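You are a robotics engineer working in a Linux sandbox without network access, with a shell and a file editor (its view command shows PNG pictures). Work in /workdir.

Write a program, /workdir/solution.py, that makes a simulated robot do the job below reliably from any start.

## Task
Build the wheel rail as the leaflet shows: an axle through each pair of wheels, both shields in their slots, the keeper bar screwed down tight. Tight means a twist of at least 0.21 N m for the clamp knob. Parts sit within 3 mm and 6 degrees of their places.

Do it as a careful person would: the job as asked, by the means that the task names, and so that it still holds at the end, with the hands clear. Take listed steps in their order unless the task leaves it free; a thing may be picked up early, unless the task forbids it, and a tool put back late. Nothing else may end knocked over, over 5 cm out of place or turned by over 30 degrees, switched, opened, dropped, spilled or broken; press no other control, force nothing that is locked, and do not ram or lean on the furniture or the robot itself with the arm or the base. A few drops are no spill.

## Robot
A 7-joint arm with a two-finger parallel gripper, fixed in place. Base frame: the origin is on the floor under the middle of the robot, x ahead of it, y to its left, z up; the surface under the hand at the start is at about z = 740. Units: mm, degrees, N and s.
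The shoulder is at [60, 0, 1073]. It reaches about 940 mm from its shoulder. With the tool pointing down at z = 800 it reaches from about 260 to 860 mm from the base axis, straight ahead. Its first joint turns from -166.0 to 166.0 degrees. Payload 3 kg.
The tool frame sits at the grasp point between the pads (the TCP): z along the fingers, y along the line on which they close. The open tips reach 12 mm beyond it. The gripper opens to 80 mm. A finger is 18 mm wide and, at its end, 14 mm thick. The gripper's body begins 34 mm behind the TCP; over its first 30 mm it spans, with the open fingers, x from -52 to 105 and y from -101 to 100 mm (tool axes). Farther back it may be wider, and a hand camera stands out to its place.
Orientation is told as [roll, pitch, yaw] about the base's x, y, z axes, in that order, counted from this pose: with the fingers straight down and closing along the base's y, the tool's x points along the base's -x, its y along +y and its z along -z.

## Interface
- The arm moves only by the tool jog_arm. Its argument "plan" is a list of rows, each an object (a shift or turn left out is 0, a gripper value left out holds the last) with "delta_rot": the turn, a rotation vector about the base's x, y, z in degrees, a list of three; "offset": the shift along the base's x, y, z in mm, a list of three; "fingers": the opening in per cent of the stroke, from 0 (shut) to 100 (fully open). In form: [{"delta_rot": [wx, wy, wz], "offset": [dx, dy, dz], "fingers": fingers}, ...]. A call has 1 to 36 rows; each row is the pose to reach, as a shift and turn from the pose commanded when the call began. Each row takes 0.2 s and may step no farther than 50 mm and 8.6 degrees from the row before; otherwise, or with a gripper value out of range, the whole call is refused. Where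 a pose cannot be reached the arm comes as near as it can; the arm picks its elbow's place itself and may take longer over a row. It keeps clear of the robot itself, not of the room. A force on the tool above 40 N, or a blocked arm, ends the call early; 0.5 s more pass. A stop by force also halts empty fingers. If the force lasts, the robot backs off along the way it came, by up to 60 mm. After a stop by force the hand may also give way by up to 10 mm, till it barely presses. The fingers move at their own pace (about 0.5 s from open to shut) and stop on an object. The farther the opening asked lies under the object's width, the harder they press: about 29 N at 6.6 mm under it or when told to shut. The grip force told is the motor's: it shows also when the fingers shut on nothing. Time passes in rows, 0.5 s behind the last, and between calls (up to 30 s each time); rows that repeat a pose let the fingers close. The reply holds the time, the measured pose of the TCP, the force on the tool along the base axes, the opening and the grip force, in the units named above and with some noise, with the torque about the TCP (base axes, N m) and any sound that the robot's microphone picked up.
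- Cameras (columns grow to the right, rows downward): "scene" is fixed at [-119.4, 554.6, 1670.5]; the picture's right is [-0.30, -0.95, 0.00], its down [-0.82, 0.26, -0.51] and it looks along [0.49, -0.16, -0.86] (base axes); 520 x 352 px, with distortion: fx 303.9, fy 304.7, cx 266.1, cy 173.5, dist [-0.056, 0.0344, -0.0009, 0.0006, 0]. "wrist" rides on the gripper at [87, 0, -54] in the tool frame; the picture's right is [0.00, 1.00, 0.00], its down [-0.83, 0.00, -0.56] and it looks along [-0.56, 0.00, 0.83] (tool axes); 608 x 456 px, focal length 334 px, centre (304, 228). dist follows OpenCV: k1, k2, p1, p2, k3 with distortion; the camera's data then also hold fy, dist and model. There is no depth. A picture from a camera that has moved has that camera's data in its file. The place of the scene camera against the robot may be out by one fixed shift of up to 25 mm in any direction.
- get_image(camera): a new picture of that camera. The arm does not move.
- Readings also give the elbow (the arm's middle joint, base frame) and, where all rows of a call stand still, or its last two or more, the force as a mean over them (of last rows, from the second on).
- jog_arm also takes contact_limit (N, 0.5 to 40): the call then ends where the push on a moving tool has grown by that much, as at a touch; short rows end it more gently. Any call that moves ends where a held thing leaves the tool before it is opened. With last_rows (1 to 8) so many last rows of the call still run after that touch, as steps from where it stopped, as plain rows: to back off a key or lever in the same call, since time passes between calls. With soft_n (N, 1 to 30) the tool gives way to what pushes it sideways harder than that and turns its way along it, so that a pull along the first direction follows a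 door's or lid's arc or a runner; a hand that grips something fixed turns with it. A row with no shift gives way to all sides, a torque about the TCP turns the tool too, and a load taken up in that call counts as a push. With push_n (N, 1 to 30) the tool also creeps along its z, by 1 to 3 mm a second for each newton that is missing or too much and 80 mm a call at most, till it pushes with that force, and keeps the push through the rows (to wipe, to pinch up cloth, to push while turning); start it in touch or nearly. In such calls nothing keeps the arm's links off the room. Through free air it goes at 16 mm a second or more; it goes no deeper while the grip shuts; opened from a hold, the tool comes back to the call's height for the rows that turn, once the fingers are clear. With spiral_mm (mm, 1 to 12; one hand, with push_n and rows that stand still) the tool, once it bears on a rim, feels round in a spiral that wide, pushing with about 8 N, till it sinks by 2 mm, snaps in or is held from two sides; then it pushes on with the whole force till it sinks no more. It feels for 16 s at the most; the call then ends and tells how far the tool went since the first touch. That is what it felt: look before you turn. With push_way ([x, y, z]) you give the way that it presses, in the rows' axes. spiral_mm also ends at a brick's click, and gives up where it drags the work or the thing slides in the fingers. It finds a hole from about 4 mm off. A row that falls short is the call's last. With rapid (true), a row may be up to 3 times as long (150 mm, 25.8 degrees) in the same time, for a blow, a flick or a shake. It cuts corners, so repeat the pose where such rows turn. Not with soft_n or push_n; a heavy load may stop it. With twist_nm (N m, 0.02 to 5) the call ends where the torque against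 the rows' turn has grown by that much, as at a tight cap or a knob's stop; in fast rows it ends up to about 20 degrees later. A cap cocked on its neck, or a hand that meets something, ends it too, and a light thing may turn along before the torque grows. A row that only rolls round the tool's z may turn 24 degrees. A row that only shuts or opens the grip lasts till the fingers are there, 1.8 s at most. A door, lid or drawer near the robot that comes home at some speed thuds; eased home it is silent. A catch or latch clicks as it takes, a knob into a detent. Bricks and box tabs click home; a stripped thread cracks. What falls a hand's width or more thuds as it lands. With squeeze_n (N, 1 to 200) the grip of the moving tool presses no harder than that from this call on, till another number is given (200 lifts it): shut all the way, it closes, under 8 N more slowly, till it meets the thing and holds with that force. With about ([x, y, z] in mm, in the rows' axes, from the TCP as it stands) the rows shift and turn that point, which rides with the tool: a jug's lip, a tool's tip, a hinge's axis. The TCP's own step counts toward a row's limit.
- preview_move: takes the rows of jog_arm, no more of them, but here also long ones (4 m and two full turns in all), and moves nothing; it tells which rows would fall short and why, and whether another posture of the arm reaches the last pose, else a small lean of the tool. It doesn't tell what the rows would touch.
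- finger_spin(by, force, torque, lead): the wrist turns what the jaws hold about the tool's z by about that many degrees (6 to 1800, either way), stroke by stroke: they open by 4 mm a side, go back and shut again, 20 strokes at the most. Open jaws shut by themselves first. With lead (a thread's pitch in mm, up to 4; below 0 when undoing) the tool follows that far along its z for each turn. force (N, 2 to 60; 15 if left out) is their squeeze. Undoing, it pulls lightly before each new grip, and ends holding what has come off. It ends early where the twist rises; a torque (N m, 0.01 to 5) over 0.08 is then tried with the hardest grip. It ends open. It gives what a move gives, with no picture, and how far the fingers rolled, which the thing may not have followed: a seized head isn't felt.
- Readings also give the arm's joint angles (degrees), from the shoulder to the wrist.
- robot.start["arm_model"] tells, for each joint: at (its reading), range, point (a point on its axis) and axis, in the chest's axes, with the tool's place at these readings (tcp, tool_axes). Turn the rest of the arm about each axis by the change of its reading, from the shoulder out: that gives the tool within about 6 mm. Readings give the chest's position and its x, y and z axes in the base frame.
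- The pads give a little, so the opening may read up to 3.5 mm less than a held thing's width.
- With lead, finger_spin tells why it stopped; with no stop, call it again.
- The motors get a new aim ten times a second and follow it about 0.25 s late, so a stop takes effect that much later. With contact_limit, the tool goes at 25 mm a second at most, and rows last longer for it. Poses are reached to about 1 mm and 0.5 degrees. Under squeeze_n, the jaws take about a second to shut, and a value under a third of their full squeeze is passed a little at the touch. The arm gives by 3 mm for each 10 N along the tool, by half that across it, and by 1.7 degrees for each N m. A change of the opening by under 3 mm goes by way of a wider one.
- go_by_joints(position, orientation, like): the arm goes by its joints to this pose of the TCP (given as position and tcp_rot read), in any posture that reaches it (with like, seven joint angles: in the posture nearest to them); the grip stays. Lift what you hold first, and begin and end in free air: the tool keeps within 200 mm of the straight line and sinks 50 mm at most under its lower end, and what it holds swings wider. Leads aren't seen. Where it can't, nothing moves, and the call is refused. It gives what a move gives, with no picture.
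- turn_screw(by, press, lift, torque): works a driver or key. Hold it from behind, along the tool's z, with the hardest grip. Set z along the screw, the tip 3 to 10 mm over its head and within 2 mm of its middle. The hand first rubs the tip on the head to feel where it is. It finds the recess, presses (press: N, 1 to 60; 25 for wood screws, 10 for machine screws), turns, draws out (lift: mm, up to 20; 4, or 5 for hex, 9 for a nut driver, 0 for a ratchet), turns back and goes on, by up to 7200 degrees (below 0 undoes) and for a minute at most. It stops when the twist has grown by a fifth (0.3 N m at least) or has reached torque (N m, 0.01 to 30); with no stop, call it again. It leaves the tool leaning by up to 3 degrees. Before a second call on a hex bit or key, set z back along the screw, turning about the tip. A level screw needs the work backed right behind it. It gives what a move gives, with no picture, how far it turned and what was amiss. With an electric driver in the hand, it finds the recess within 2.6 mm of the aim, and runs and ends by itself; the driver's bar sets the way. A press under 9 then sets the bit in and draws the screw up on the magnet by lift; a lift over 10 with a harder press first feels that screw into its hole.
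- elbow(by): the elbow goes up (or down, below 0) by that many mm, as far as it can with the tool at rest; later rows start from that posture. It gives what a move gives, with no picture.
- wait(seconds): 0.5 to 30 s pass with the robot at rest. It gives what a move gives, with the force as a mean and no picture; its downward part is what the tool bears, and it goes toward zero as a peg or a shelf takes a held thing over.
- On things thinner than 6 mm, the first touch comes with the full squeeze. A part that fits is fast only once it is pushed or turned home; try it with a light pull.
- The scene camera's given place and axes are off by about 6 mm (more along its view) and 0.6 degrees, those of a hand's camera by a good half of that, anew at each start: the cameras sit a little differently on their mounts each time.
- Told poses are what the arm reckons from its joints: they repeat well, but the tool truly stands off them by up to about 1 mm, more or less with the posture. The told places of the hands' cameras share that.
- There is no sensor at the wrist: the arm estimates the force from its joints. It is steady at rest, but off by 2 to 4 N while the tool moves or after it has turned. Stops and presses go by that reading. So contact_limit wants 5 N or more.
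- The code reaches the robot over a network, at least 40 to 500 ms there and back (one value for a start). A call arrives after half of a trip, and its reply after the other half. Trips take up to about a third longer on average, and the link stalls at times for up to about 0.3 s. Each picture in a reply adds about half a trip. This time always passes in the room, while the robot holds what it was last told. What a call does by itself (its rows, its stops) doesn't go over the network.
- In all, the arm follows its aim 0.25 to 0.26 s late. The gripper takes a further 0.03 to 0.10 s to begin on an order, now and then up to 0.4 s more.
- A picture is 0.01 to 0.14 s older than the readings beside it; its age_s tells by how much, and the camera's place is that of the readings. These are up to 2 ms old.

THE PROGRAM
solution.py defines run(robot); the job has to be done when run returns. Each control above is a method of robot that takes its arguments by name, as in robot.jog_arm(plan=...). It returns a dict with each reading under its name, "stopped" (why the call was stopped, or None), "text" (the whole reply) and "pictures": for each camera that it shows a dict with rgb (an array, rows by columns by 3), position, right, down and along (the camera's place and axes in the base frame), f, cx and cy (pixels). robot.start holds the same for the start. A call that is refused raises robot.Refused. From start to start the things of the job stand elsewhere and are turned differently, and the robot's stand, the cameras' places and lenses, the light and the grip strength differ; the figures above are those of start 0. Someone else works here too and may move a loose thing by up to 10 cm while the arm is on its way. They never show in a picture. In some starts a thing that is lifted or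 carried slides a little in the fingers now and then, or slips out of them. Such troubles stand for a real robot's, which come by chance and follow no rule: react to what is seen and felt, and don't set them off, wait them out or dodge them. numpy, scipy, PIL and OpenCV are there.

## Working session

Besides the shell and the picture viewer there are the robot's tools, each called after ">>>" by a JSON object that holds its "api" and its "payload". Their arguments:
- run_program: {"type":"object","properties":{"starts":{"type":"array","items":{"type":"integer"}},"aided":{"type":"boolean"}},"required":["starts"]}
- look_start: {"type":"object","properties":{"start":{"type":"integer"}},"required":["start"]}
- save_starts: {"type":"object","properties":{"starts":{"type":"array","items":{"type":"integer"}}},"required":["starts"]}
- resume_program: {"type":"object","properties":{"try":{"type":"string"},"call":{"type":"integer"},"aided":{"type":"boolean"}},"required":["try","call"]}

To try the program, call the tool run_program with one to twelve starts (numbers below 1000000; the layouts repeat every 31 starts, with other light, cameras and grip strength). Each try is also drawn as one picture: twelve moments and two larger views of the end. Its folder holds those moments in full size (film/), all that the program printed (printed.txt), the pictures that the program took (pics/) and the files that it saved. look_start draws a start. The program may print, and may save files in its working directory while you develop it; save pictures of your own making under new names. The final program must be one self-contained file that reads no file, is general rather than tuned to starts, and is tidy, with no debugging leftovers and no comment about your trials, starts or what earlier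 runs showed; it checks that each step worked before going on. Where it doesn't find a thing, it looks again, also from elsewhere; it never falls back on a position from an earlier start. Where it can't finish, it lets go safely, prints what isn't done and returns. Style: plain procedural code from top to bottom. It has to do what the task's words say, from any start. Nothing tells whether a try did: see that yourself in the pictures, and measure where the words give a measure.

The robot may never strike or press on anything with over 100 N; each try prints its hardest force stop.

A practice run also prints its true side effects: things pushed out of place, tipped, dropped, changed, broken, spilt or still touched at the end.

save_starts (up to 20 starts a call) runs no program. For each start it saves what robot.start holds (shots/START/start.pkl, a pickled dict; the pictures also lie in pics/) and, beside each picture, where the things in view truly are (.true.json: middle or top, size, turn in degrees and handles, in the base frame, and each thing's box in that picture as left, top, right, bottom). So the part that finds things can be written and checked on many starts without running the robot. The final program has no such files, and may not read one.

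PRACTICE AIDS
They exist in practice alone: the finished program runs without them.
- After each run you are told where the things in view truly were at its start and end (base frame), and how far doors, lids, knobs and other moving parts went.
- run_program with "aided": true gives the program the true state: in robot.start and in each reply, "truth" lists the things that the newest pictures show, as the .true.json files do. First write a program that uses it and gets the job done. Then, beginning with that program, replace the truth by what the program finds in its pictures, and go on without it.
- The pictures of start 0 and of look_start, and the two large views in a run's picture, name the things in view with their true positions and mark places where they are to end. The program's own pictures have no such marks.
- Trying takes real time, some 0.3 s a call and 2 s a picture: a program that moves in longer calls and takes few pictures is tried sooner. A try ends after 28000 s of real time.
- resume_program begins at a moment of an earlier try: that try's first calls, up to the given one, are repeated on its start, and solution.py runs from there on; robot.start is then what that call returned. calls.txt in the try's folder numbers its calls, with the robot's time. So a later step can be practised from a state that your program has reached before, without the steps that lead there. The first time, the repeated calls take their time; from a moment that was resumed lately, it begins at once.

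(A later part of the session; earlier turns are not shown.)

```bash
cd /workdir && ls && wc -l src/*.py && cat dev/build.py && cat src/e_work.py
```

```text
dev
pics
runs
shots
solution.py
src
start0
view
  233 src/a_shapes.py
  389 src/b_vision.py
  284 src/c_motion.py
  311 src/d_find.py
  664 src/e_work.py
   30 src/z_dev.py
 1911 total
import glob,sys,re
final='final' in sys.argv
s=''.join(open(f).read() for f in sorted(glob.glob('/workdir/src/*.py')) if not(final and 'z_dev' in f))
if final: s=''.join(l for l in s.splitlines(True) if '#DEV' not in l)
for a in sys.argv[1:]:
    if a.endswith('.py'): s+=open(a).read()
open('/workdir/solution.py','w').write(s);compile(s,'s','exec');print(len(s.splitlines()))

# ---------------------------------------------------------------- taking and setting down

LEANS = (0, 10, -10, 18, -18, 25, -25, 32, -32)
ROCKS = (0, 2, -2, 4, -4, 8, -8, 13, -13, 19, -19)
KNOB_GRIP_Z = 22
# For each part: the width between the fingers, the tool's pose on it, and how unwelcome that grip is.
# From RELAY on, the part cannot be built in with the grip, only stood up within easy reach;
# from LAY on, it can only be laid down there.
RELAY, LAY = 1000, 2000
GRIPS = {
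    'wheel': [(20, pose(z=21), 0)]
    + [(55.5, pose(yaw=90, pitch=lean) @ pose(z=3), RELAY + 2 * abs(lean - 3)) for lean in LEANS + (-40, 55)]
    + [(55.5, pose(yaw=90, pitch=lean) @ pose(z=z), LAY + z) for lean in range(63, 120, 9) for z in (3, 11)],
    'axle': [(7.3, pose(x, pitch=lean), (RELAY + abs(x)) * bool(x or lean))
             for lean in LEANS for x in (0, 12, -12, 24, -24, 36, -36)]
    + [(7.3, pose(x, z=9.3), RELAY + 100 + abs(x)) for x in (0, 30, -30, 41, -41)],
    'shield': [(3.5, pose(z=20), 0), (3.5, pose(z=27), 100)]
    + [(46, pose(x, roll=90) @ pose(z=z), LAY + z + abs(x)) for x in range(-132, 133, 22) for z in (3, 9)],
    'keeper': [(16, pose(z=35), 0), (16, pose(z=42), 200)]
    + [(21, pose(z=30, roll=roll) @ pose(z=5), RELAY) for roll in both(39)]
    + [(16, pose(x, 0, 30, roll=roll) @ pose(z=z), LAY + z + abs(x))
       for x, z, roll in grid(range(-75, 76, 25), (3, 11), both(90))],
    'knob': [(25, pose(z=17, pitch=lean) @ pose(z=KNOB_GRIP_Z - 17), 0) for lean in LEANS]
    + [(25, pose(side * short, 0, KNOB_GRIP_Z, pitch=side * 36), short) for short in (8, 13) for side in SIDES]
    + [(25, pose(z=17, pitch=55) @ pose(z=5), RELAY), (25, pose(z=17, pitch=145) @ pose(z=5), LAY)]
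    + [(23, pose(z=11.5, roll=roll) @ pose(z=z), LAY + z) for z in (2, 8) for roll in both(90)],
}
# How the hand may swing with a grip, and how unwelcome that is: about a round part's axis, or so that
# the part rocks into line.
SWINGS = {
    'wheel': [(pose(pitch=spin), 0) for spin in (8, -8, *range(0, 360, 15))],
    'axle': [(pose(roll=lean), 0) for lean in LEANS],
    'shield': [(pose(roll=rock), 10 * abs(rock)) for rock in ROCKS[:5]]
    + [(pose(roll=flip) @ pose(z=23 - 7.4 / np.cos(np.radians(rock)), roll=rock) @ pose(z=-15.6), 200 + 2 * rock)
       for rock in (0, 12, 24, 36, 45, 52, 58, 64) for flip in (0, 180)],
    'keeper': [(pose(z=25, roll=rock) @ pose(z=-25), 10 * abs(rock)) for rock in ROCKS],
    'knob': [(pose(z=17 + abs(rock) / 9, yaw=yaw, roll=rock) @ pose(z=-17), 10 * np.hypot(yaw, rock))
             for rock in (0, 7, -7, 13, -13, 19, -19) for yaw in (0, 15, -15)],
}
# Where a long part can lie on its side across a rack's ridges, high enough to be taken from aside.
PERCHES = ([('axle board', pose(x, y, yaw=90)) for x in (0, 44, -44) for y in (0, 20, -20)]
           + [('wheel tray', pose(x, y, yaw=90)) for x in both(44) for y in (0, 20, -20, 42, -42, 62, -62)]
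           + [('shield tray', pose(x, y)) for x in (0, 40, -40) for y in both(21)])
ON_ITS_SIDE = {'shield': pose(z=1.9, roll=90), 'keeper': pose(z=7.7, roll=90) @ pose(z=-30)}


def ways_round(place, step=180):
    return [place @ pose(yaw=yaw) for yaw in range(0, 360, step)]


def lean_of(tool):
    return tilt(tool @ DOWN)


def between_pads(kind, lying, tool, depth):
    """Where across the jaws those edge points of a part lie that are between the pads, up to that depth."""
    x, y, z = apply(inv(tool) @ lying, SHAPES[kind]['edges'][:, 0]).T
    return y[(abs(x) < 9) & (z < depth)]


def best_grip(part, lying, most=np.inf):
    """The handiest grip on the part, as it lies, that the arm reaches and the hand has room for; else None."""
    kind, choices = part['kind'], []
    lying = moved(lying, UP * max(0, STATE['bench'] - lowest_point([(SHAPES[kind], lying)])))
    ways = ways_round(lying, 60 if kind == 'knob' else 180)
    for (width, on_part, dislike), (swing, effort), way in product(GRIPS[kind], SWINGS[kind], ways):
        tool = way @ swing @ on_part @ DOWN
        if dislike + effort < most and lean_of(tool) < 53:
            roll = wrap(heading(-tool[:3, 0]) - heading(tool[:3, 3] - SHOULDER) - 50)
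            choices.append((dislike + effort + lean_of(tool) + abs(roll) / 50, width, tool, way, swing))
    margin = 1.1 if part['fallen'] else 0.3
    unsure = kind == 'axle' and part['fallen'] or kind == 'knob' and tilt(lying) > 20
    for cost, width, tool, way, swing in sorted(choices, key=lambda choice: choice[0]):
        span = np.max(2 * abs(between_pads(kind, lying, tool, 12)), initial=width)
        for opening in np.add(max(span - 3, width), (14, 7)) if within_reach(tool) else ():
            lift = max(0, floor_under(tool) + 1.2 - lowest_point(finger_bodies(tool, opening)))
            low = moved(tool, UP * lift)
            above, bite = low @ pose(z=-42 if width > 50 else -22), between_pads(kind, lying, low, 10)
            catches = not lift or lift < 10 + 9 * abs(tool[2, 0]) and all((s * bite > width / 4).any() for s in SIDES)
            closing = np.linspace(span, width, 4) if part['fallen'] else ()
            shuts = catches and all(all_clear(finger_bodies(low, gap), [part], -0.3) for gap in closing)
            way_in = [low, above] + line(above, raised(above), 40)
            if shuts and all(hand_fits(step, opening, [part], margin) for step in way_in):
                shallow = not len(between_pads(kind, lying, low, 0))
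                return {'tool': low, 'above': above, 'opening': opening, 'width': width, 'place': way @ swing,
                        'span': span, 'lying': way, 'final': cost < RELAY and not unsure,
                        'on floor': lift > 0 and kind in ('axle', 'shield') or kind == 'axle' and shallow}
    return None


def plan_grip(part):
    grip = best_grip(part, where(part))
    if grip is None:
        raise Blocked(f"the hand cannot get at the {part['kind']}")
    return grip


def measure_lying(part, views):
    """Measures a part that is to be taken, and first the rack that it lies in."""
    spread = {'knob': (8, 8, 8, 1, 1, 12), 'keeper': (8, 8, 6, 2, 2, 1.5),
              'axle': (3, 0.5, 0.3, 0.001, 0.001, 0.5)}.get(part['kind'], level(4, 2, 0.3))
    if part['on']:
        measure(part['on'], views, level(6, 2))
    elif len(views) == 1:
        spread = level(8, spread[5], 6 * (part['kind'] == 'keeper') + 0.01)
    measure(part, views, any_way(part['kind'], 2.5) if part['fallen'] else spread)


def take(part, views):
    """Measures the part and grips it. Returns whether the grip will do to build it in."""
    kind = part['kind']
    if kind in ('shield', 'keeper', 'knob'):
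        views = views + [look_down_on(part)]
        measure_lying(part, views)
    grip = plan_grip(part)
    travel(raised(grip['above']), 80 if kind == 'axle' else grip['opening'])
    measure_lying(part, views + [snap()])
    grip = plan_grip(part)
    if norm(turn_between(STATE['aim'], grip['above'])) > 7:
        travel(raised(grip['above']))
    path = line(STATE['aim'], grip['above'], 30) + [grip['above']]
    wary = {'contact_limit': 12} if part['fallen'] else {}
    if follow(path, [grip['opening']] * len(path), **wary):
        feel(moved(grip['tool'], -UP * 3 * grip['on floor']), 9)
    if height_over(grip['tool']) > 2:
        move(raised(grip['above'], TOOL['pose'][2, 3] + 10))
        lose(part)
        raise Trouble(f'the fingers met something on the way to the {kind}')
    off = apply(inv(TOOL['pose']), grip['tool'][:3, 3])
    if grip['width'] > 40:
        set_fingers(0, squeeze_n=7)
    set_fingers(0, squeeze_n=200)
    skewed = grip['span'] > grip['width'] + 1.5
    if skewed:
        log('    . jammed', STATE['opening'])  #DEV
        move(moved(STATE['aim'], UP * 32), 3)
    log('gripped', kind, STATE['opening'], off, tool_numbers(grip['tool']), grip['span'], grip['final'])  #DEV
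    wedged = kind in ('keeper', 'knob') and skewed and grip['width'] + 1 < STATE['opening'] < grip['span'] + 2
    if abs(STATE['opening'] - grip['width']) > 2 and not wedged:
        if skewed and STATE['opening'] > 2:
            feel(grip['tool'])
        set_fingers(grip['opening'])
        lose(part)
        raise Trouble(f'the fingers did not get the {kind}')
    in_fingers = pose(off[0], 0, off[2]) @ inv(grip['tool']) @ grip['lying' if wedged else 'place']
    part.update({'on': TOOL, 'pose': in_fingers, 'width': STATE['opening'], 'fallen': False})
    if kind == 'axle':
        best_fit(part, look_alikes(part), [snap()], (2, 0.6, 0.3, 0.001, 0.3, 0.3), TOOL['pose'][:3, :3])
        log('axle at', part['pose'])  #DEV
    move(moved(STATE['aim'], UP * 20), 10)
    return grip['final'] and not wedged


def holding(part, place):
    """The tool's pose with which the held part is at that place."""
    return place @ inv(part['pose'])


def best_way_round(part, place, roll):
    """Of the two equal poses at a place, the one that suits the wrist best; None if there is no room."""
    if not all_clear([(SHAPES[part['kind']], place)], [thing for thing in THINGS if not thing['fallen']], 0):
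        return None
    places = [p for p in ways_round(place) if hand_fits(moved(holding(part, p), UP * 4), part['width'] + 5)]
    return min(places, key=lambda p: abs(tool_numbers(holding(part, p))[3] - roll), default=None)


def measure_held(part, view):
    """Measures how the part sits in the fingers, where it may have slid."""
    spread = {'wheel': (4, 0.5, 3, 0.3, 3, 0.3) if part['width'] > 50 else (6, 0.5, 4, 0.3, 0.001, 0.3),
              'axle': (0.1, 0.5, 1.5, 0.001, 2, 0.3), 'keeper': (0.01, 0.5, 3, 0.1, 3, 0.2),
              'shield': (0.01, 0.5, 2, 0.1, 6, 0.2), 'knob': (0.05, 0.3, 2, 0.1, 0.1, 0.5)}[part['kind']]
    axes = where(part if part['kind'] == 'knob' else TOOL)[:3, :3]
    gripped = part['pose']
    slid = [moved(gripped, -slide * TOOL['pose'][2, :3]) for slide in (0, 3, 6, 9, 12)]
    share = best_fit(part, slid, [view], spread, axes)
    log('held', part['kind'], share, (part['pose'] - gripped)[:3, 3], turn_between(gripped, part['pose']))  #DEV
    if share < 0.25:
        part['pose'] = gripped
    return share >= 0.25


def bring_over(part, support, seat, roll=90):
    """Carries the part over a seat, measures it and the support, and returns the tool's goal."""
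    place = best_way_round(part, where(support) @ seat, roll)
    if place is None:
        raise Trouble(f"the hand has no room to put the {part['kind']} in")
    seat = inv(where(support)) @ place
    travel(raised(holding(part, place)))
    view = snap()
    if part['kind'] != 'shield' and not measure_held(part, view) and support is the('frame'):
        raise Trouble(f"the {part['kind']} sits askew in the fingers")
    measure(support, [view], level(5, 2))
    return holding(part, where(support) @ seat)


def height_over(goal):
    return (TOOL['pose'] - goal)[2, 3]


def feel_for_rim(goal, rim):
    """Rests the held shield beside its slots, which levels it in the fingers, and returns the
    height over the goal at which it does rest there."""
    beside = goal @ pose(y=5 * np.sign((goal - where(the('frame')))[:3, 3] @ goal[:3, 1]))
    move(moved(beside, UP * (rim + 14)))
    if feel(moved(beside, UP * (rim - 12)), step=2):
        raise Trouble('the shield does not meet the posts')
    log('rim', height_over(goal) - rim)  #DEV
    rim = height_over(goal)
    move(moved(beside, UP * (rim + 3)))
    return rim


def lower_into(goal, rim, depth, stirs=(0, 1.2, 2, 3)):
    """Lowers the held part to the tool's goal, through an opening whose rim it meets so far above that.
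    Before each try it circles by that try's stir, under a light push. Returns whether it got in so deep."""
    move(moved(goal, UP * (rim + 3)))
    log('entry', inv(goal) @ TOOL['pose'])  #DEV
    for radius in stirs:
        if radius:
            top = min(height_over(goal) + 1.5, rim)
            follow([moved(goal, radius * min(1, 0.4 + 1.3 * t, 6 - 6 * t) * turn(UP * 1800 * t)[:, 0]
                          + UP * (top - 3.8 * t)) for t in np.linspace(0, 1, 31)], contact_limit=14)
        feel(moved(goal, -UP), step=2 if rim < 25 else 3)
        log('lowered', radius, height_over(goal))  #DEV
        if height_over(goal) < max(rim - depth, 1.5):
            return True
    return False


def let_go(part, on, room=5):
    set_place(part, where(part), on)
    follow([raised(STATE['aim'], TOOL['pose'][2, 3])] * 3, [None, None, part['width'] + room])


def set_in_rack(part):
    """Puts the held part into the nearest free slot of its rack. Returns whether one took it."""
    kind, roll = part['kind'], tool_numbers(TOOL['pose'])[3]
    rack = the(RACKS[kind][0])
    shifts = (0, 5, -5, 10, -10, 14, -14) if kind == 'axle' else [0]
    slots = [slot @ pose(x) for x in shifts for slot in free_slots(part)]
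    places = [(slot, best_way_round(part, where(rack) @ slot, roll)) for slot in slots]
    for slot in [slot for slot, place in places if place is not None and lean_of(holding(part, place)) < 42][:2]:
        goal = bring_over(part, rack, slot, roll)
        rim = feel_for_rim(goal, 16) if kind == 'shield' else {'wheel': 9, 'knob': 11}.get(kind, 5)
        for aside in np.outer((0, 0.9, -0.9, 1.8, -1.8, 0.4, -0.4), (where(rack) @ slot)[:3, 1]):
            if lower_into(moved(goal, aside), rim, {'wheel': 6, 'shield': 12}.get(kind, 2), [0]):
                let_go(part, rack, 10)
                part['pose'] = slot
                return True
    return False


def free_perches(part):
    shape = SHAPES[part['kind']]
    for rack, spot in PERCHES:
        for way, board in product(ways_round(where(the(rack)) @ spot), bodies(things(rack))):
            places = (way @ pose(z=z) @ ON_ITS_SIDE[part['kind']] for z in np.arange(20, 30, 0.5))
            place = next(place for place in places if not too_near((shape, place), board, -0.2))
            if all_clear([(shape, place)], [part, the(rack)], 5):
                yield place


def resting_places(part):
    """Free places for the held part: standing or lying on the bench. A long part lies on a perch instead."""
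    shape, lies, bare = SHAPES[part['kind']], LIES, STATE['bare spots']
    if part['kind'] in ON_ITS_SIDE:
        lies = lies[:1]
        yield from free_perches(part)
    spots = [pose(x, y) for x, y, _ in bare[np.argsort(
        norm(bare[:, :2] - TOOL['pose'][:2, 3], axis=1) / 20 - bare[:, 2].clip(0, 90))]]
    spots = [spot for spot in spots if 380 < distance_out(spot) < 780 and over_bench(spot @ DOWN, 70)]
< truncated lines 297-348 >
..., ahead, margin):
        return any(too_near(finger, body, margin) for finger in finger_bodies(moved(tool, ahead * way), 0))

    for aside, yaw in product((0, 6, -6), range(0, 360, 90)):
        for tool in slants(behind @ pose(y=aside, yaw=yaw) @ DOWN):
            ahead = next(ahead for ahead in range(-10, -300, -3) if not touches(tool, ahead, 3))
            if touches(tool, ahead + 12, -1.5):
                yield moved(tool, ahead * way)


def presses(part):
    """Poses of the shut fingers on top of the part, from which to drag it."""
    lying, shape = where(part), SHAPES[part['kind']]
    points = apply(lying, shape['edges'][:, 0])
    top = pose(*points.mean(axis=0)[:2], points[:, 2].max() + 11, heading(lying[:3, 0]))
    for x, y, yaw in product((0, 0.5, -0.5), (0, 7, -7), range(0, 360, 30)):
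        yield top @ pose(x * shape['high'][0], y, yaw=yaw) @ DOWN


def shoves(part):
    """Ways to bring the part to where it can be gripped, the safest first: the shut fingers' pose,
    their shift, and whether they press on it."""
    kind, lying = part['kind'], where(part)
    flat = pose(roll=90 * round(heading(lying[2, 2:0:-1]) / 90))
    ways = [way[:3, 0] for way in ways_round(pose(yaw=heading(lying[:3, 0])), 15)]
    for (pressing, room), distance, way in product(((False, 3), (True, 3), (False, 1), (True, 0.3)),
                                                   (25, 45, 80, 115, 150), ways):
        shifts = np.outer(np.linspace(0, distance, distance // 15 + 3), way)
        places = [moved(lying, shift) for shift in shifts[1:]]
        if all_clear([(SHAPES[kind], place) for place in places], [part], -0.5 if room > 1 else -2.5):
            for tool in presses(part) if pressing else pushes(part, way):
                if all(hand_fits(moved(tool, shift + UP * (room - 1)), 0, [part], room) for shift in shifts):
                    if all(best_grip(part, laid_down(kind, p, flat)[0]) or best_grip(part, p) for p in places[-2:]):
                        yield tool, shifts[-1], pressing
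                    break


def shove_free(part):
    """Pushes or drags a part that is hemmed in out into the open, each time in another way."""
    part['shoves'] += 1
    choices = list(islice(shoves(part), part['shoves']))
    if not choices:
        raise Blocked(f"the hand cannot get at the {part['kind']}")
    tool, shift, pressing = choices[-1]
    log('dragging', tool, shift, pressing)  #DEV
    approach(moved(tool, UP * 5 * pressing), 0)
    lose(part)
    if not pressing:
        feel(moved(tool, shift * (1 + 4 / norm(shift))), 12)
    elif not feel(moved(tool, -UP * 23), step=2):
        move(moved(STATE['aim'], -UP * 3))
        feel(moved(STATE['aim'], shift), 20)


# ---------------------------------------------------------------- wheels, shields and keeper

def leave_in_frame(part, room=5):
    part['placed'] = True
    let_go(part, the('frame'), room)


def put_wheel(wheel, seat):
    if not lower_into(bring_over(wheel, the('frame'), seat @ pose(z=1.5)), 33, 24):
        raise Trouble('the wheel does not go into its cradle')
    leave_in_frame(wheel)


def put_shield(shield, seat):
    """The ribs stop the fingers, so the shield slides the last bit by itself."""
    goal = bring_over(shield, the('frame'), seat @ pose(z=8.5))
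    if not lower_into(goal, feel_for_rim(goal, 19.9), 17, (1.8, 1.2, 2, 3)):
        raise Trouble('the shield does not go into its slots')
    leave_in_frame(shield)


def put_keeper(keeper, seat):
    """The keeper hides most of the frame. The wheels stop the fingers, so it slides the last bit by itself."""
    the('frame')['least share'] = 0.2
    if not lower_into(bring_over(keeper, the('frame'), seat @ pose(z=8)), 7.3, 4, (1.5, 1.2, 2, 3)):
        raise Trouble('the keeper does not go over the studs')
    leave_in_frame(keeper, 3.5)


def check_seated(part, seat):
    """Looks whether the part sits in its seat; if not, it is to be taken again."""
    kind = part['kind']
    if kind == 'wheel' and norm((STATE['aim'] - where(part))[:2, 3]) < 10:
        move(raised(STATE['aim']))
        view = snap()
    else:
        view = look_down_on(the('frame'), 275)
    part['pose'] = seat
    measure(the('frame'), [view], level(5, 2))
    measure(part, [view], level(4, 2, 4) if kind == 'wheel' else (2, 2, 4, 0.5, 1, 0.5))
    if not sits_in(part, where(the('frame')) @ seat, PLAY[kind]):
        lose(part)
        raise Trouble(f'the {kind} is not in its seat')
    part['pose'] = seat


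# ---------------------------------------------------------------- axles

NUDGES = ((0, 0), (0, -1), (1.2, 0), (-1.2, 0), (0, 1), (2.4, -0.5), (-2.4, -0.5), (0, -2), (0, 2))
RIB_STOP = 50
AXLE_SEATS = [pose(x, 0, 44.4, yaw=-90) for x in STATIONS]


def plan_axle(axle, seat):
    """Where the axle starts, in the frame's axes: from either side, its tail lifted if need be."""
    frame = where(the('frame'))
    for lift, home in product((0, 3, 5), ways_round(seat)):
        start = home @ pose(x=34, pitch=-lift) @ pose(x=46)
        place = best_way_round(axle, frame @ start, 0)
        if place is not None and all_clear([(SHAPES['axle'], place)], things('frame', 'wheel', 'axle'), 1):
            return inv(frame) @ place, lift
    raise Trouble('there is no room beside the frame to push the axle in')


def axle_home(axle, seat):
    """The axle's seat, with its x towards the side that the axle comes from."""
    return max(ways_round(where(the('frame')) @ seat), key=lambda home: (inv(home) @ where(axle))[0, 3])


def slide_axle(axle, home, lift=0):
    """Slides the held axle in till the fingers are at the rib, shifting it a little where it catches.
    Returns whether it went in."""
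    start = STATE['aim']
    flat = moved(start, 0, home[:3, 1] * lift)
    on_axle = apply(flat, axle['pose'][:3, 3] * [0, 1, 1])
    end = moved(flat, apply(home, (RIB_STOP, 0, 0)) - on_axle)
    for aside, up in NUDGES:
        nudge = home[:3, 1] * aside + UP * up
        if lift:
            feel(moved(start, nudge - home[:3, 0] * 12), 12)
        feel(moved(end, nudge), 12)
        short = (TOOL['pose'] - end)[:3, 3] @ home[:3, 0]
        log('axle in', aside, up, short)  #DEV
        if short < 3:
            return True
        move(start if lift else moved(end, home[:3, 0] * (short + 5)), 5)
    return False


def put_axle(axle, seat):
    gripped, (start, lift) = axle['pose'], plan_axle(axle, seat)
    goal = bring_over(axle, the('frame'), start, 0)
    if not sits_in(axle, TOOL['pose'] @ gripped, 2):
        raise Trouble('the axle has slid in the fingers')
    move(moved(goal, UP * 13))
    feel(goal)
    if not slide_axle(axle, axle_home(axle, seat), lift):
        move(goal, 5)
        raise Trouble('the axle does not go into the first wheel')
    leave_in_frame(axle, 8)


def push_axle_home(axle, seat):
    """Takes the axle by its tail to lead it through the second wheel, then pushes on its end."""
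    home = axle_home(axle, seat)
    facing = min((way @ DOWN for way in ways_round(home)), key=lambda tool: (
        not hand_fits(moved(tool, home[:3, 0] * 75), 15, [axle]), norm(turn_between(STATE['aim'], tool))))

    def at(distance, up=0):
        return moved(facing, home[:3, 0] * distance + UP * up)

    def out(place):
        return (inv(home) @ place)[0, 3]

    tail = out(where(axle)) + 46
    approach(at(max(tail - 14, RIB_STOP)), 15)
    if tail > 70:
        set_fingers(0)
        if abs(STATE['opening'] - axle['width']) > 2:
            lose(axle)
            raise Trouble("the fingers did not get the axle's tail")
        axle['on'], axle['pose'] = TOOL, inv(at(tail - 14)) @ home @ pose(x=tail - 46)
        if not slide_axle(axle, home):
            axle['placed'] = False
            move(at(113), 5)
            raise Trouble('the axle does not go into the second wheel')
        let_go(axle, the('frame'), 8)
    move(at(out(where(axle)) + 60))
    set_fingers(0)
    feel(at(54.8, 2), 15)
    short = out(TOOL['pose']) - 54.8
    log('axle home', short)  #DEV
    set_place(axle, home @ pose(x=short), the('frame'))
    move(at(59 + short, 2))
    if short > 1.5:
        raise Trouble('the axle does not go home')


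def check_axles(side):
    """Pushes home any axle that a knock has shifted out to that side, into the way of the shield."""
    view = look_down_on(the('frame'), 275)
    measure(the('frame'), [view], level(5, 2))
    for axle in things('axle'):
        seat = min(AXLE_SEATS, key=lambda seat: norm((seat - axle['pose'])[:3, 3]))
        best_fit(axle, [pose(y=side * out) @ seat for out in range(0, 21, 4)], [view],
                 (3, 0.5, 0.5, 0.01, 0.01, 0.01), where(axle)[:3, :3])
        log('axle check', inv(seat) @ axle['pose'])  #DEV
        if side * axle['pose'][1, 3] > 1.5:
            push_axle_home(axle, seat)


# ---------------------------------------------------------------- knobs

THREAD_PITCH = 1.0
THREAD_LENGTH = 6.1


def put_knob(knob, seat):
    goal = bring_over(knob, the('frame'), seat @ pose(z=THREAD_LENGTH, yaw=30), 120)
    if not lower_into(moved(goal, -UP * THREAD_LENGTH), 5.2 + THREAD_LENGTH, 2.7):
        raise Trouble('the knob does not go onto its stud')
    place = STATE['aim'] @ knob['pose']
    stroke = [holding(knob, place @ pose(yaw=-angle)) for angle in np.linspace(7.5, 60, 8)]
    knob['strokes'] = 0
    if all(hand_fits(moved(tool, UP * 4), knob['width']) for tool in stroke):
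        follow(stroke)
        knob['strokes'] = 1
    log('first stroke', knob['strokes'])  #DEV
    leave_in_frame(knob, 12)


def tighten_knob(knob, seat):
    """Turns the knob home in sixths of a turn, as wider strokes would meet the keeper's leg.
    It is tight when it stands against the full grip, so that its lobes force the jaws apart."""
    tools = [place @ DOWN for place in ways_round(where(the('frame')) @ seat @ pose(z=KNOB_GRIP_Z, yaw=30))]
    start = min(tools, key=lambda tool: abs(tool_numbers(tool)[3] - 120))

    def at(*angles):
        gap = max(0, THREAD_LENGTH - THREAD_PITCH * knob['strokes'] / 6)
        return [moved(start, UP * gap, -UP * angle) for angle in angles]

    new_grip, openings = (60, 60, 40, 20, 0, 0, 0), [None] + [37] * 5 + [0]
    approach(at(60)[0], 37)
    if 'FAST' in globals(): return  #DEV
    while knob['strokes'] + 3 <= 6 * (THREAD_LENGTH - 0.8) / THREAD_PITCH:
        knob['strokes'] += 3
        follow(3 * at(*new_grip, 20, 40, 60), 3 * (openings + [0] * 3))
        log('spun', knob['strokes'], STATE['opening'])  #DEV
        if abs(STATE['opening'] - knob['width']) > 1.2:
            break
    tight = False
    while not tight and knob['strokes'] < 70 and STATE['opening'] > 20:
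        knob['strokes'] += 1
        follow(at(*new_grip), openings)
        for angle in (20, 40, 60):
            before = STATE['opening']
            follow(at(angle - 13, angle - 6, angle))
            log('turned', knob['strokes'], angle, STATE['opening'], STATE['reply']['torque'][2])  #DEV
            tight = STATE['opening'] > max(before + 0.4, knob['width'] + 1.2)
            if tight:
                break
    let_go(knob, the('frame'), 12)
    log('released', STATE['reply']['torque'][2])  #DEV
    knob['pose'] = seat
    view = look_down_on(knob, 200)
    measure(the('frame'), [view], level(5, 2))
    measure(knob, [view], level(1.5, 12, 7))
    if not tight:
        knob.update({'strokes': 40, 'placed': (knob['pose'] - seat)[2, 3] < THREAD_LENGTH - 1})
        raise Trouble('the knob does not get tight')


# ---------------------------------------------------------------- the job

STEPS = ([('wheel', pose(x, y, 43.3), put_wheel, check_seated) for x in STATIONS for y in (19.8, -19.8)]
         + [('axle', seat, put_axle, push_axle_home) for seat in AXLE_SEATS]
         + [('shield', pose(0, y, 35), put_shield, check_seated) for y in (50.55, -50.55)]
         + [('keeper', pose(z=28.7), put_keeper, check_seated)]
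         + [('knob', pose(x, 0, 33.2), put_knob, tighten_knob) for x in both(STUD_X)])


def do_step(robot, kind, seat, put, finish):
    """Builds one part in, going on after any trouble from the state that it left. Returns whether it is in."""
    frame, rack = the('frame'), the(RACKS[kind][0])
    first = where(frame)[:3, 3] if kind == 'shield' else SHOULDER
    parts = 2 * sorted((thing for thing in things(kind) if not thing['placed']),
                       key=lambda thing: (not known(thing), norm(where(thing)[:3, 3] - first)))
    for attempt in range(12):
        part = parts[0]
        try:
            find([frame, rack])
            if held() and (kind in ('axle', 'shield') or attempt % 2 == 0):
                set_down(part)
                if kind == 'shield':
                    check_axles(np.sign(seat[1, 3]))
            views = seek(part, [where(frame) @ seat]) if part['lost'] or part['fallen'] else []
            if views and sits_in(part, where(frame) @ seat, PLAY[kind]):
                set_place(part, where(part), frame)
                part.update({'placed': True, 'fallen': False})
            if part['fallen'] and not best_grip(part, where(part)):
                if len(parts) > parts.count(part) > 1 and not too_near(*bodies([part, frame]), 25):
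                    raise Blocked(f'the {kind} is hemmed in')
                shove_free(part)
                continue
            if not part['placed']:
                if not held() and not take(part, views):
                    set_down(part)
                    continue
                put(part, seat)
            finish(part, seat)
            return True
        except (Trouble, robot.Refused) as trouble:
            print(f'Trouble: {trouble}.')
            log('TROUBLE', trouble, TOOL['pose'], STATE['opening']); snap()  #DEV
            if isinstance(trouble, Blocked) and not held() and not part['placed']:
                parts.remove(part)
            if not parts or STATE['mishaps'] > 5:
                break
    return False


def clear_hand(robot):
    """Sets down what the hand may hold, and lifts it clear of the work."""
    for part in held():
        try:
            set_down(part)
        except (Trouble, robot.Refused):
            set_place(part, where(part), None)
            feel(moved(STATE['aim'], UP * (STATE['bench'] - STATE['aim'][2, 3])))
            set_fingers(part['width'] + 10)
    move(raised(STATE['aim'], 960))


def run(robot):
    done = 0
    try:
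        if 'RESUME' in globals(): done = resume(robot)  #DEV
        begin(robot)
        find_everything()
        while done < len(STEPS) and do_step(robot, *STEPS[done]):
            done += 1
            log('==== DONE', done, STEPS[done - 1][0])  #DEV
        clear_hand(robot)
    except (Trouble, robot.Refused) as trouble:
        print(f'Trouble: {trouble}.')
    missing = [step[0] for step in STEPS[done:]]
    print('Not built in: ' + ', '.join(missing) if missing else 'The wheel rail is built.')
```

```bash
cd /workdir && sed -n 262,322p src/e_work.py; cat src/a_shapes.py
```

```text
def resting_places(part):
    """Free places for the held part: standing or lying on the bench. A long part lies on a perch instead."""
    shape, lies, bare = SHAPES[part['kind']], LIES, STATE['bare spots']
    if part['kind'] in ON_ITS_SIDE:
        lies = lies[:1]
        yield from free_perches(part)
    spots = [pose(x, y) for x, y, _ in bare[np.argsort(
        norm(bare[:, :2] - TOOL['pose'][:2, 3], axis=1) / 20 - bare[:, 2].clip(0, 90))]]
    spots = [spot for spot in spots if 380 < distance_out(spot) < 780 and over_bench(spot @ DOWN, 70)]
    for lie, spot, yaw in product(lies, spots[:80], range(0, 360, 20)):
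        place = spot @ pose(z=STATE['bench'] - lowest_point([(shape, lie)]), yaw=yaw) @ lie
        ends = apply(place, grid(np.linspace(-1, 1, 7) * shape['high'][0], 0, 0))
        room = (bare[:, 2] - norm(ends[:, None, :2] - bare[:, :2], axis=2)).max(axis=1).min()
        lean = min(lean_of(holding(part, way)) for way in ways_round(place))
        if room > 20 and lean < 60 and all_clear([(shape, place)], [part], 25):
            yield place


def better_place(part):
    """A place for the held part where it can be had with a better grip, or else with any."""
    for most in (LAY, np.inf):
        for place in resting_places(part):
            place = best_way_round(part, place, tool_numbers(TOOL['pose'])[3])
            if place is not None and best_grip(part, place, most):
                return place
    raise Trouble(f"there is no place to set the {part['kind']} down")


def set_aside(part):
    place = better_place(part)
    travel(raised(holding(part, place)))
    measure_held(part, snap())
    goal = holding(part, place)
    move(moved(goal, UP * 30))
    for force in (8, 12):
        if height_over(goal) > 1.5:
            feel(moved(goal, -UP * 4), force, 3)
            log('bench', force, height_over(goal))  #DEV
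    let_go(part, None, 10)
    lose(part)


def set_down(part):
    if not set_in_rack(part):
        set_aside(part)
    move(STATE['aim'] @ pose(z=-30))


def slants(tool):
    """The pose, and the same with the hand leant towards the robot and the shut fingers as low."""
    leant = tool_pose(*tool_numbers(tool)[:5], -20)
    return tool, moved(leant, UP * (lowest_point(finger_bodies(tool, 0)) - lowest_point(finger_bodies(leant, 0))))


def pushes(part, way):
    """Poses of the shut fingers just behind the part, from which to push it that way."""
    body = bodies([part])[0]
    middle = np.mean(bounds(body), axis=0)
    behind = pose(*middle[:2], max(middle[2] + 5, floor_under(pose(*middle)) + 13), heading(way))
"""Builds the wheel rail: wheels, axles, shields, keeper bar and clamp knobs, in that order.

Every thing is a set of convex solids. They serve to measure it by its edges in the wrist
camera's pictures, to tell what hides what, and to keep the hand clear of it.
Units are mm, degrees and N; poses are 4 x 4 matrices.
"""
from itertools import combinations, islice, product

import cv2
import numpy as np
from numpy.linalg import inv, norm
from scipy.ndimage import map_coordinates, maximum_filter1d
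from scipy.spatial import ConvexHull
from scipy.spatial.transform import Rotation

BENCH_Z = 740.0
BOARD_TOPS = {'frame': 12, 'wheel tray': 8, 'axle board': 8.3, 'shield tray': 5.2}
SIDES = (-1, 1)
ONE_COLOURED = ('axle', 'shield', 'keeper', 'knob')
UP = np.array([0.0, 0.0, 1.0])


# ---------------------------------------------------------------- poses

def pose(x=0.0, y=0.0, z=0.0, yaw=0.0, pitch=0.0, roll=0.0):
    m = np.eye(4)
    m[:3, :3] = Rotation.from_euler('xyz', [roll, pitch, yaw], degrees=True).as_matrix()
    m[:3, 3] = x, y, z
    return m


def turn(vector):
    return Rotation.from_rotvec(vector, degrees=True).as_matrix()


def turn_between(a, b):
    """The rotation vector that takes pose a to pose b."""
    return Rotation.from_matrix(b[:3, :3] @ a[:3, :3].T).as_rotvec(degrees=True)


def moved(m, shift, rotation=(0, 0, 0)):
    """The pose shifted, and turned about its own origin."""
    out = m.copy()
    out[:3, :3] = turn(rotation) @ m[:3, :3]
    out[:3, 3] += shift
    return out


def apply(m, points):
    return np.asarray(points, float) @ m[:3, :3].T + m[:3, 3]


def heading(vector):
    return np.degrees(np.arctan2(vector[1], vector[0]))


def tilt(m):
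    """The angle between the pose's z and the vertical."""
    return np.degrees(np.arccos(np.clip(m[2, 2], -1, 1)))


def wrap(angle, period=360):
    return (angle + period / 2) % period - period / 2


# ---------------------------------------------------------------- shapes

def grid(xs, ys, zs):
    """All combinations of the coordinates; two of each give a box."""
    return np.array(list(product(*map(np.atleast_1d, (xs, ys, zs)))), float)


def both(value):
    return -value, value


def lathe(axis, profile, centre=(0, 0, 0), count=24):
    """Rings about a coordinate axis, one for each (place on the axis, radius)."""
    a = np.arange(count) * 2 * np.pi / count
    rings = np.vstack([np.c_[np.full(count, h), r * np.cos(a), r * np.sin(a)] for h, r in profile])
    return np.roll(rings, axis, axis=1) + centre


def border(xs, ys, z, step=45):
    """Points along the sides of a level rectangle."""
    along = [np.linspace(a, b, int((b - a) / step) + 2) for a, b in (xs, ys)]
    return np.vstack([grid(along[0], ys, z), grid(xs, along[1][1:-1], z)])


def depth_outside(shape, points):
    """How far each point lies outside the shape (below 0: inside)."""
    sides = points @ shape['planes'][:, :3].T + shape['planes'][:, 3]
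    return np.maximum.reduceat(sides, shape['firsts'], axis=1).min(axis=1)


def make_shape(solids, marks=(), step=1.5):
    """Face planes and edge points of convex solids; marks are (colour, points) to know it by."""
    planes, edges = [], []
    for corners in solids:
        hull = ConvexHull(corners)
        planes.append(np.unique(hull.equations.round(5), axis=0))
        for face, k in product(range(len(hull.simplices)), range(3)):
            other = hull.neighbors[face, k]
            left, right = hull.equations[[face, other], :3]
            if other > face and left @ right < 0.9999:
                a, b = corners[hull.simplices[face, [k - 1, k - 2]]]
                length = norm(b - a)
                count = max(1, int(length / step))
                points = a + np.outer((np.arange(count) + 0.5) / count, b - a)
                edges.append(np.c_[points, np.tile(np.r_[(b - a) / length, left, right], (count, 1))])
    corners = np.vstack(solids)
    shape = {'planes': np.vstack(planes), 'firsts': np.cumsum([0] + [len(p) for p in planes[:-1]]),
             'low': corners.min(axis=0), 'high': corners.max(axis=0), 'marks': marks}
    shape['box'] = grid(*zip(shape['low'], shape['high']))
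    edges = np.vstack(edges).reshape(-1, 4, 3)
    point, _, left, right = edges.transpose(1, 0, 2)
    in_the_open = np.minimum(depth_outside(shape, point + 0.1 * left), depth_outside(shape, point + 0.1 * right))
    on_a_flat = depth_outside(shape, point + 0.3 * (left + right)) > 0
    shape['edges'] = edges[(in_the_open > 0) | ~on_a_flat & (depth_outside(shape, point) > -0.05)]
    return shape


def board_marks(xs, ys, z):
    inner, outer = np.array([8, -8]), np.array([-10, 10])
    return [('grey', border(xs + inner, ys + inner, z)), ('wood', border(xs + outer, ys + outer, z))]


STATIONS = (-96, -32, 32, 96)
STUD_X = 178


def frame_shape():
    solids = [grid(both(195), both(61.5), (0, 12))]
    ends = [(-134, -134)] + [(x + s * 4.2, x + s * 5.3) for x in STATIONS for s in SIDES] + [(134, 134)]
    for ys in (both(8.9), (30.7, 38.4), (-38.4, -30.7)):
        solids.append(grid(both(134), ys, (12, 40.4)))
        for (low_a, top_a), (low_b, top_b) in zip(ends[::2], ends[1::2]):
            solids.append(np.vstack([grid((low_a, low_b), ys, 40.4), grid((top_a, top_b), ys, 49)]))
    post = (((134, 143.2), (42.8, 47.9)), ((134, 143.2), (53.25, 58.4)), ((143.2, 150.8), (42.8, 58.4)))
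    solids += [grid(xs, ys, (12, 40.4)) * mirror for xs, ys in post for mirror in grid(SIDES, SIDES, 1)]
    for x in both(STUD_X):
        solids += [lathe(2, ((12, 11), (28.7, 11)), (x, 0, 0)), lathe(2, ((28.7, 2.9), (44.5, 2.9)), (x, 0, 0))]
    posts = grid((-147, -142, -137, 137, 142, 147), (-55, -46, 46, 55), 36)
    return make_shape(solids, board_marks(both(195), both(61.5), 12.1) + [('black', posts)])


def wheel_shape():
    rim = np.array([(4.9, 26.8), (6.2, 27.8), (7.5, 27.9), (8.8, 27.5), (9.7, 26.8), (10, 25.2)])
    solids = [lathe(1, rim * [s, 1], count=48) for s in SIDES] + [lathe(1, ((-4.9, 26.75), (4.9, 26.75)), count=48)]
    return make_shape(solids, [('yellow', lathe(1, ((-7.5, 28), (7.5, 28))))])


WHEEL_SLOTS = grid(both(44), (-93, -31, 31, 93), 39.3)


def wheel_tray_shape():
    solids = [grid(both(85), both(120), (0, 8))]
    for slot, s in product(WHEEL_SLOTS * [1, 1, 0], SIDES):
        solids.append(grid(both(15), (10.7 * s, 14.7 * s), (8, 20)) + slot)
        solids.append(np.vstack([grid((3 * s, 21 * s), both(10), 8), grid(21 * s, both(10), 18.5)]) + slot)
    return make_shape(solids, board_marks(both(85), both(120), 8.1))


AXLE_SLOTS = grid((-66, -22, 22, 66), 0, 26.3)


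def axle_shape():
    return make_shape([lathe(0, ((-46, 2.2), (-42, 4), (42, 4), (46, 2.2)))],
                      [('shiny', grid(np.linspace(-42, 42, 8), 0, 0))], step=0.8)


def axle_board_shape():
    solids = [grid(both(90), (-170, 70), (0, 8.3))] + [grid(both(85), (26 * s, 34 * s), (8.3, 22.4)) for s in SIDES]
    for x, mirror in product(AXLE_SLOTS[:, 0], grid(SIDES, SIDES, 1)):
        solids.append(grid((4.5, 8.3), (26, 34), (22.4, 27)) * mirror + [x, 0, 0])
    return make_shape(solids, board_marks(both(90), (-170, 70), 8.4) + [
        ('plain', grid((-65, 0, 65), (-145, -80), 8.4))])


SHIELD_SLOTS = grid(0, both(21), 28.3)


def shield_shape():
    return make_shape([grid(both(141.7), both(1.9), both(23))],
                      [('green', grid(np.linspace(-136, 136, 18), 0, (-10, 6, 22)))])


def shield_tray_shape():
    solids = [grid(both(200), (-35, 81), (0, 5.2))]
    for y, mirror in product(SHIELD_SLOTS[:, 1], grid(SIDES, SIDES, 1)):
        solids.append(grid((90, 109.5), (2.6, 9.6), (5.2, 21.2)) * mirror + [0, y, 0])
    return make_shape(solids, board_marks(both(200), (-35, 81), 5.3))


def keeper_shape():
    solids = [grid(both(144), both(7.7), (21.8, 37.7))]
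    for s in SIDES:
        solids += [grid((136 * s, 146.5 * s), both(7.7), (0, 30)), grid((146.5 * s, 192 * s), both(10.9), (0, 4.5)),
                   lathe(2, ((3, 3.7), (4.65, 3.7)), (STUD_X * s, 0, 0))]
    inside = np.vstack([grid(np.linspace(-140, 140, 15), both(3), 35), grid((-187, -163, 163, 187), both(6), 2.5)])
    return make_shape(solids, [('red', inside)])


def knob_shape():
    outline = ((14.6, 0.4), (13.9, 1.9), (10.2, 5.6))
    lobe = np.vstack([grid(x, both(y), (10.4, 23.1)) for x, y in outline])
    solids = [apply(pose(yaw=yaw), lobe) for yaw in range(0, 360, 60)]
    solids += [lathe(2, ((10.4, 12.1), (23.1, 12.1))), lathe(2, ((0, 7.8), (10.4, 7.8)))]
    return make_shape(solids, [('orange', lathe(2, ((12, 4), (20, 9.5)), count=6))], step=0.8)


def leaflet_shape():
    """The leaflet on its stand, from the middle of its lower edge."""
    along = np.linspace(-208, 208, 12)
    return make_shape([np.vstack([grid(both(216), 0, (0, 4)), grid(both(216), 180, (0, 272))])], [
        ('grey', grid(along, 8, 16)), ('grey', grid(along, 56, 88)),
        ('wood', grid(along, -8, 0)), ('wood', grid(both(226), (0, 10, 20), 0))], step=4)


SHAPES = {
    'frame': frame_shape(), 'wheel': wheel_shape(), 'wheel tray': wheel_tray_shape(), 'axle': axle_shape(),
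    'axle board': axle_board_shape(), 'shield': shield_shape(), 'shield tray': shield_tray_shape(),
    'keeper': keeper_shape(), 'knob': knob_shape(), 'leaflet': leaflet_shape(),
    'finger': make_shape([grid(both(9), (0, 14), (-8, 11.7)),
                          np.vstack([grid(both(9), (0, 14.5), -8), grid(both(10.5), (0, 26), (-26, -34))])], step=3),
    'open pads': make_shape([grid(both(8.8), ys, (-6.2, 8.75)) * [1, s, 1]
                             for ys in ((40.1, 49.3), (49.32, 54.2)) for s in SIDES]),
    'hand': make_shape([np.vstack([grid(both(18), both(98), -36), grid(both(26), both(102), -50),
                                   grid(both(33), both(102), -100)]),
                        np.vstack([grid((0, 88), both(30), -48), grid((0, 125), both(30), (-80, -100))]),
                        grid((-52, 0), both(40), (-100, -45)), lathe(2, ((-290, 60), (-100, 60)), count=8)], step=8),
}
```

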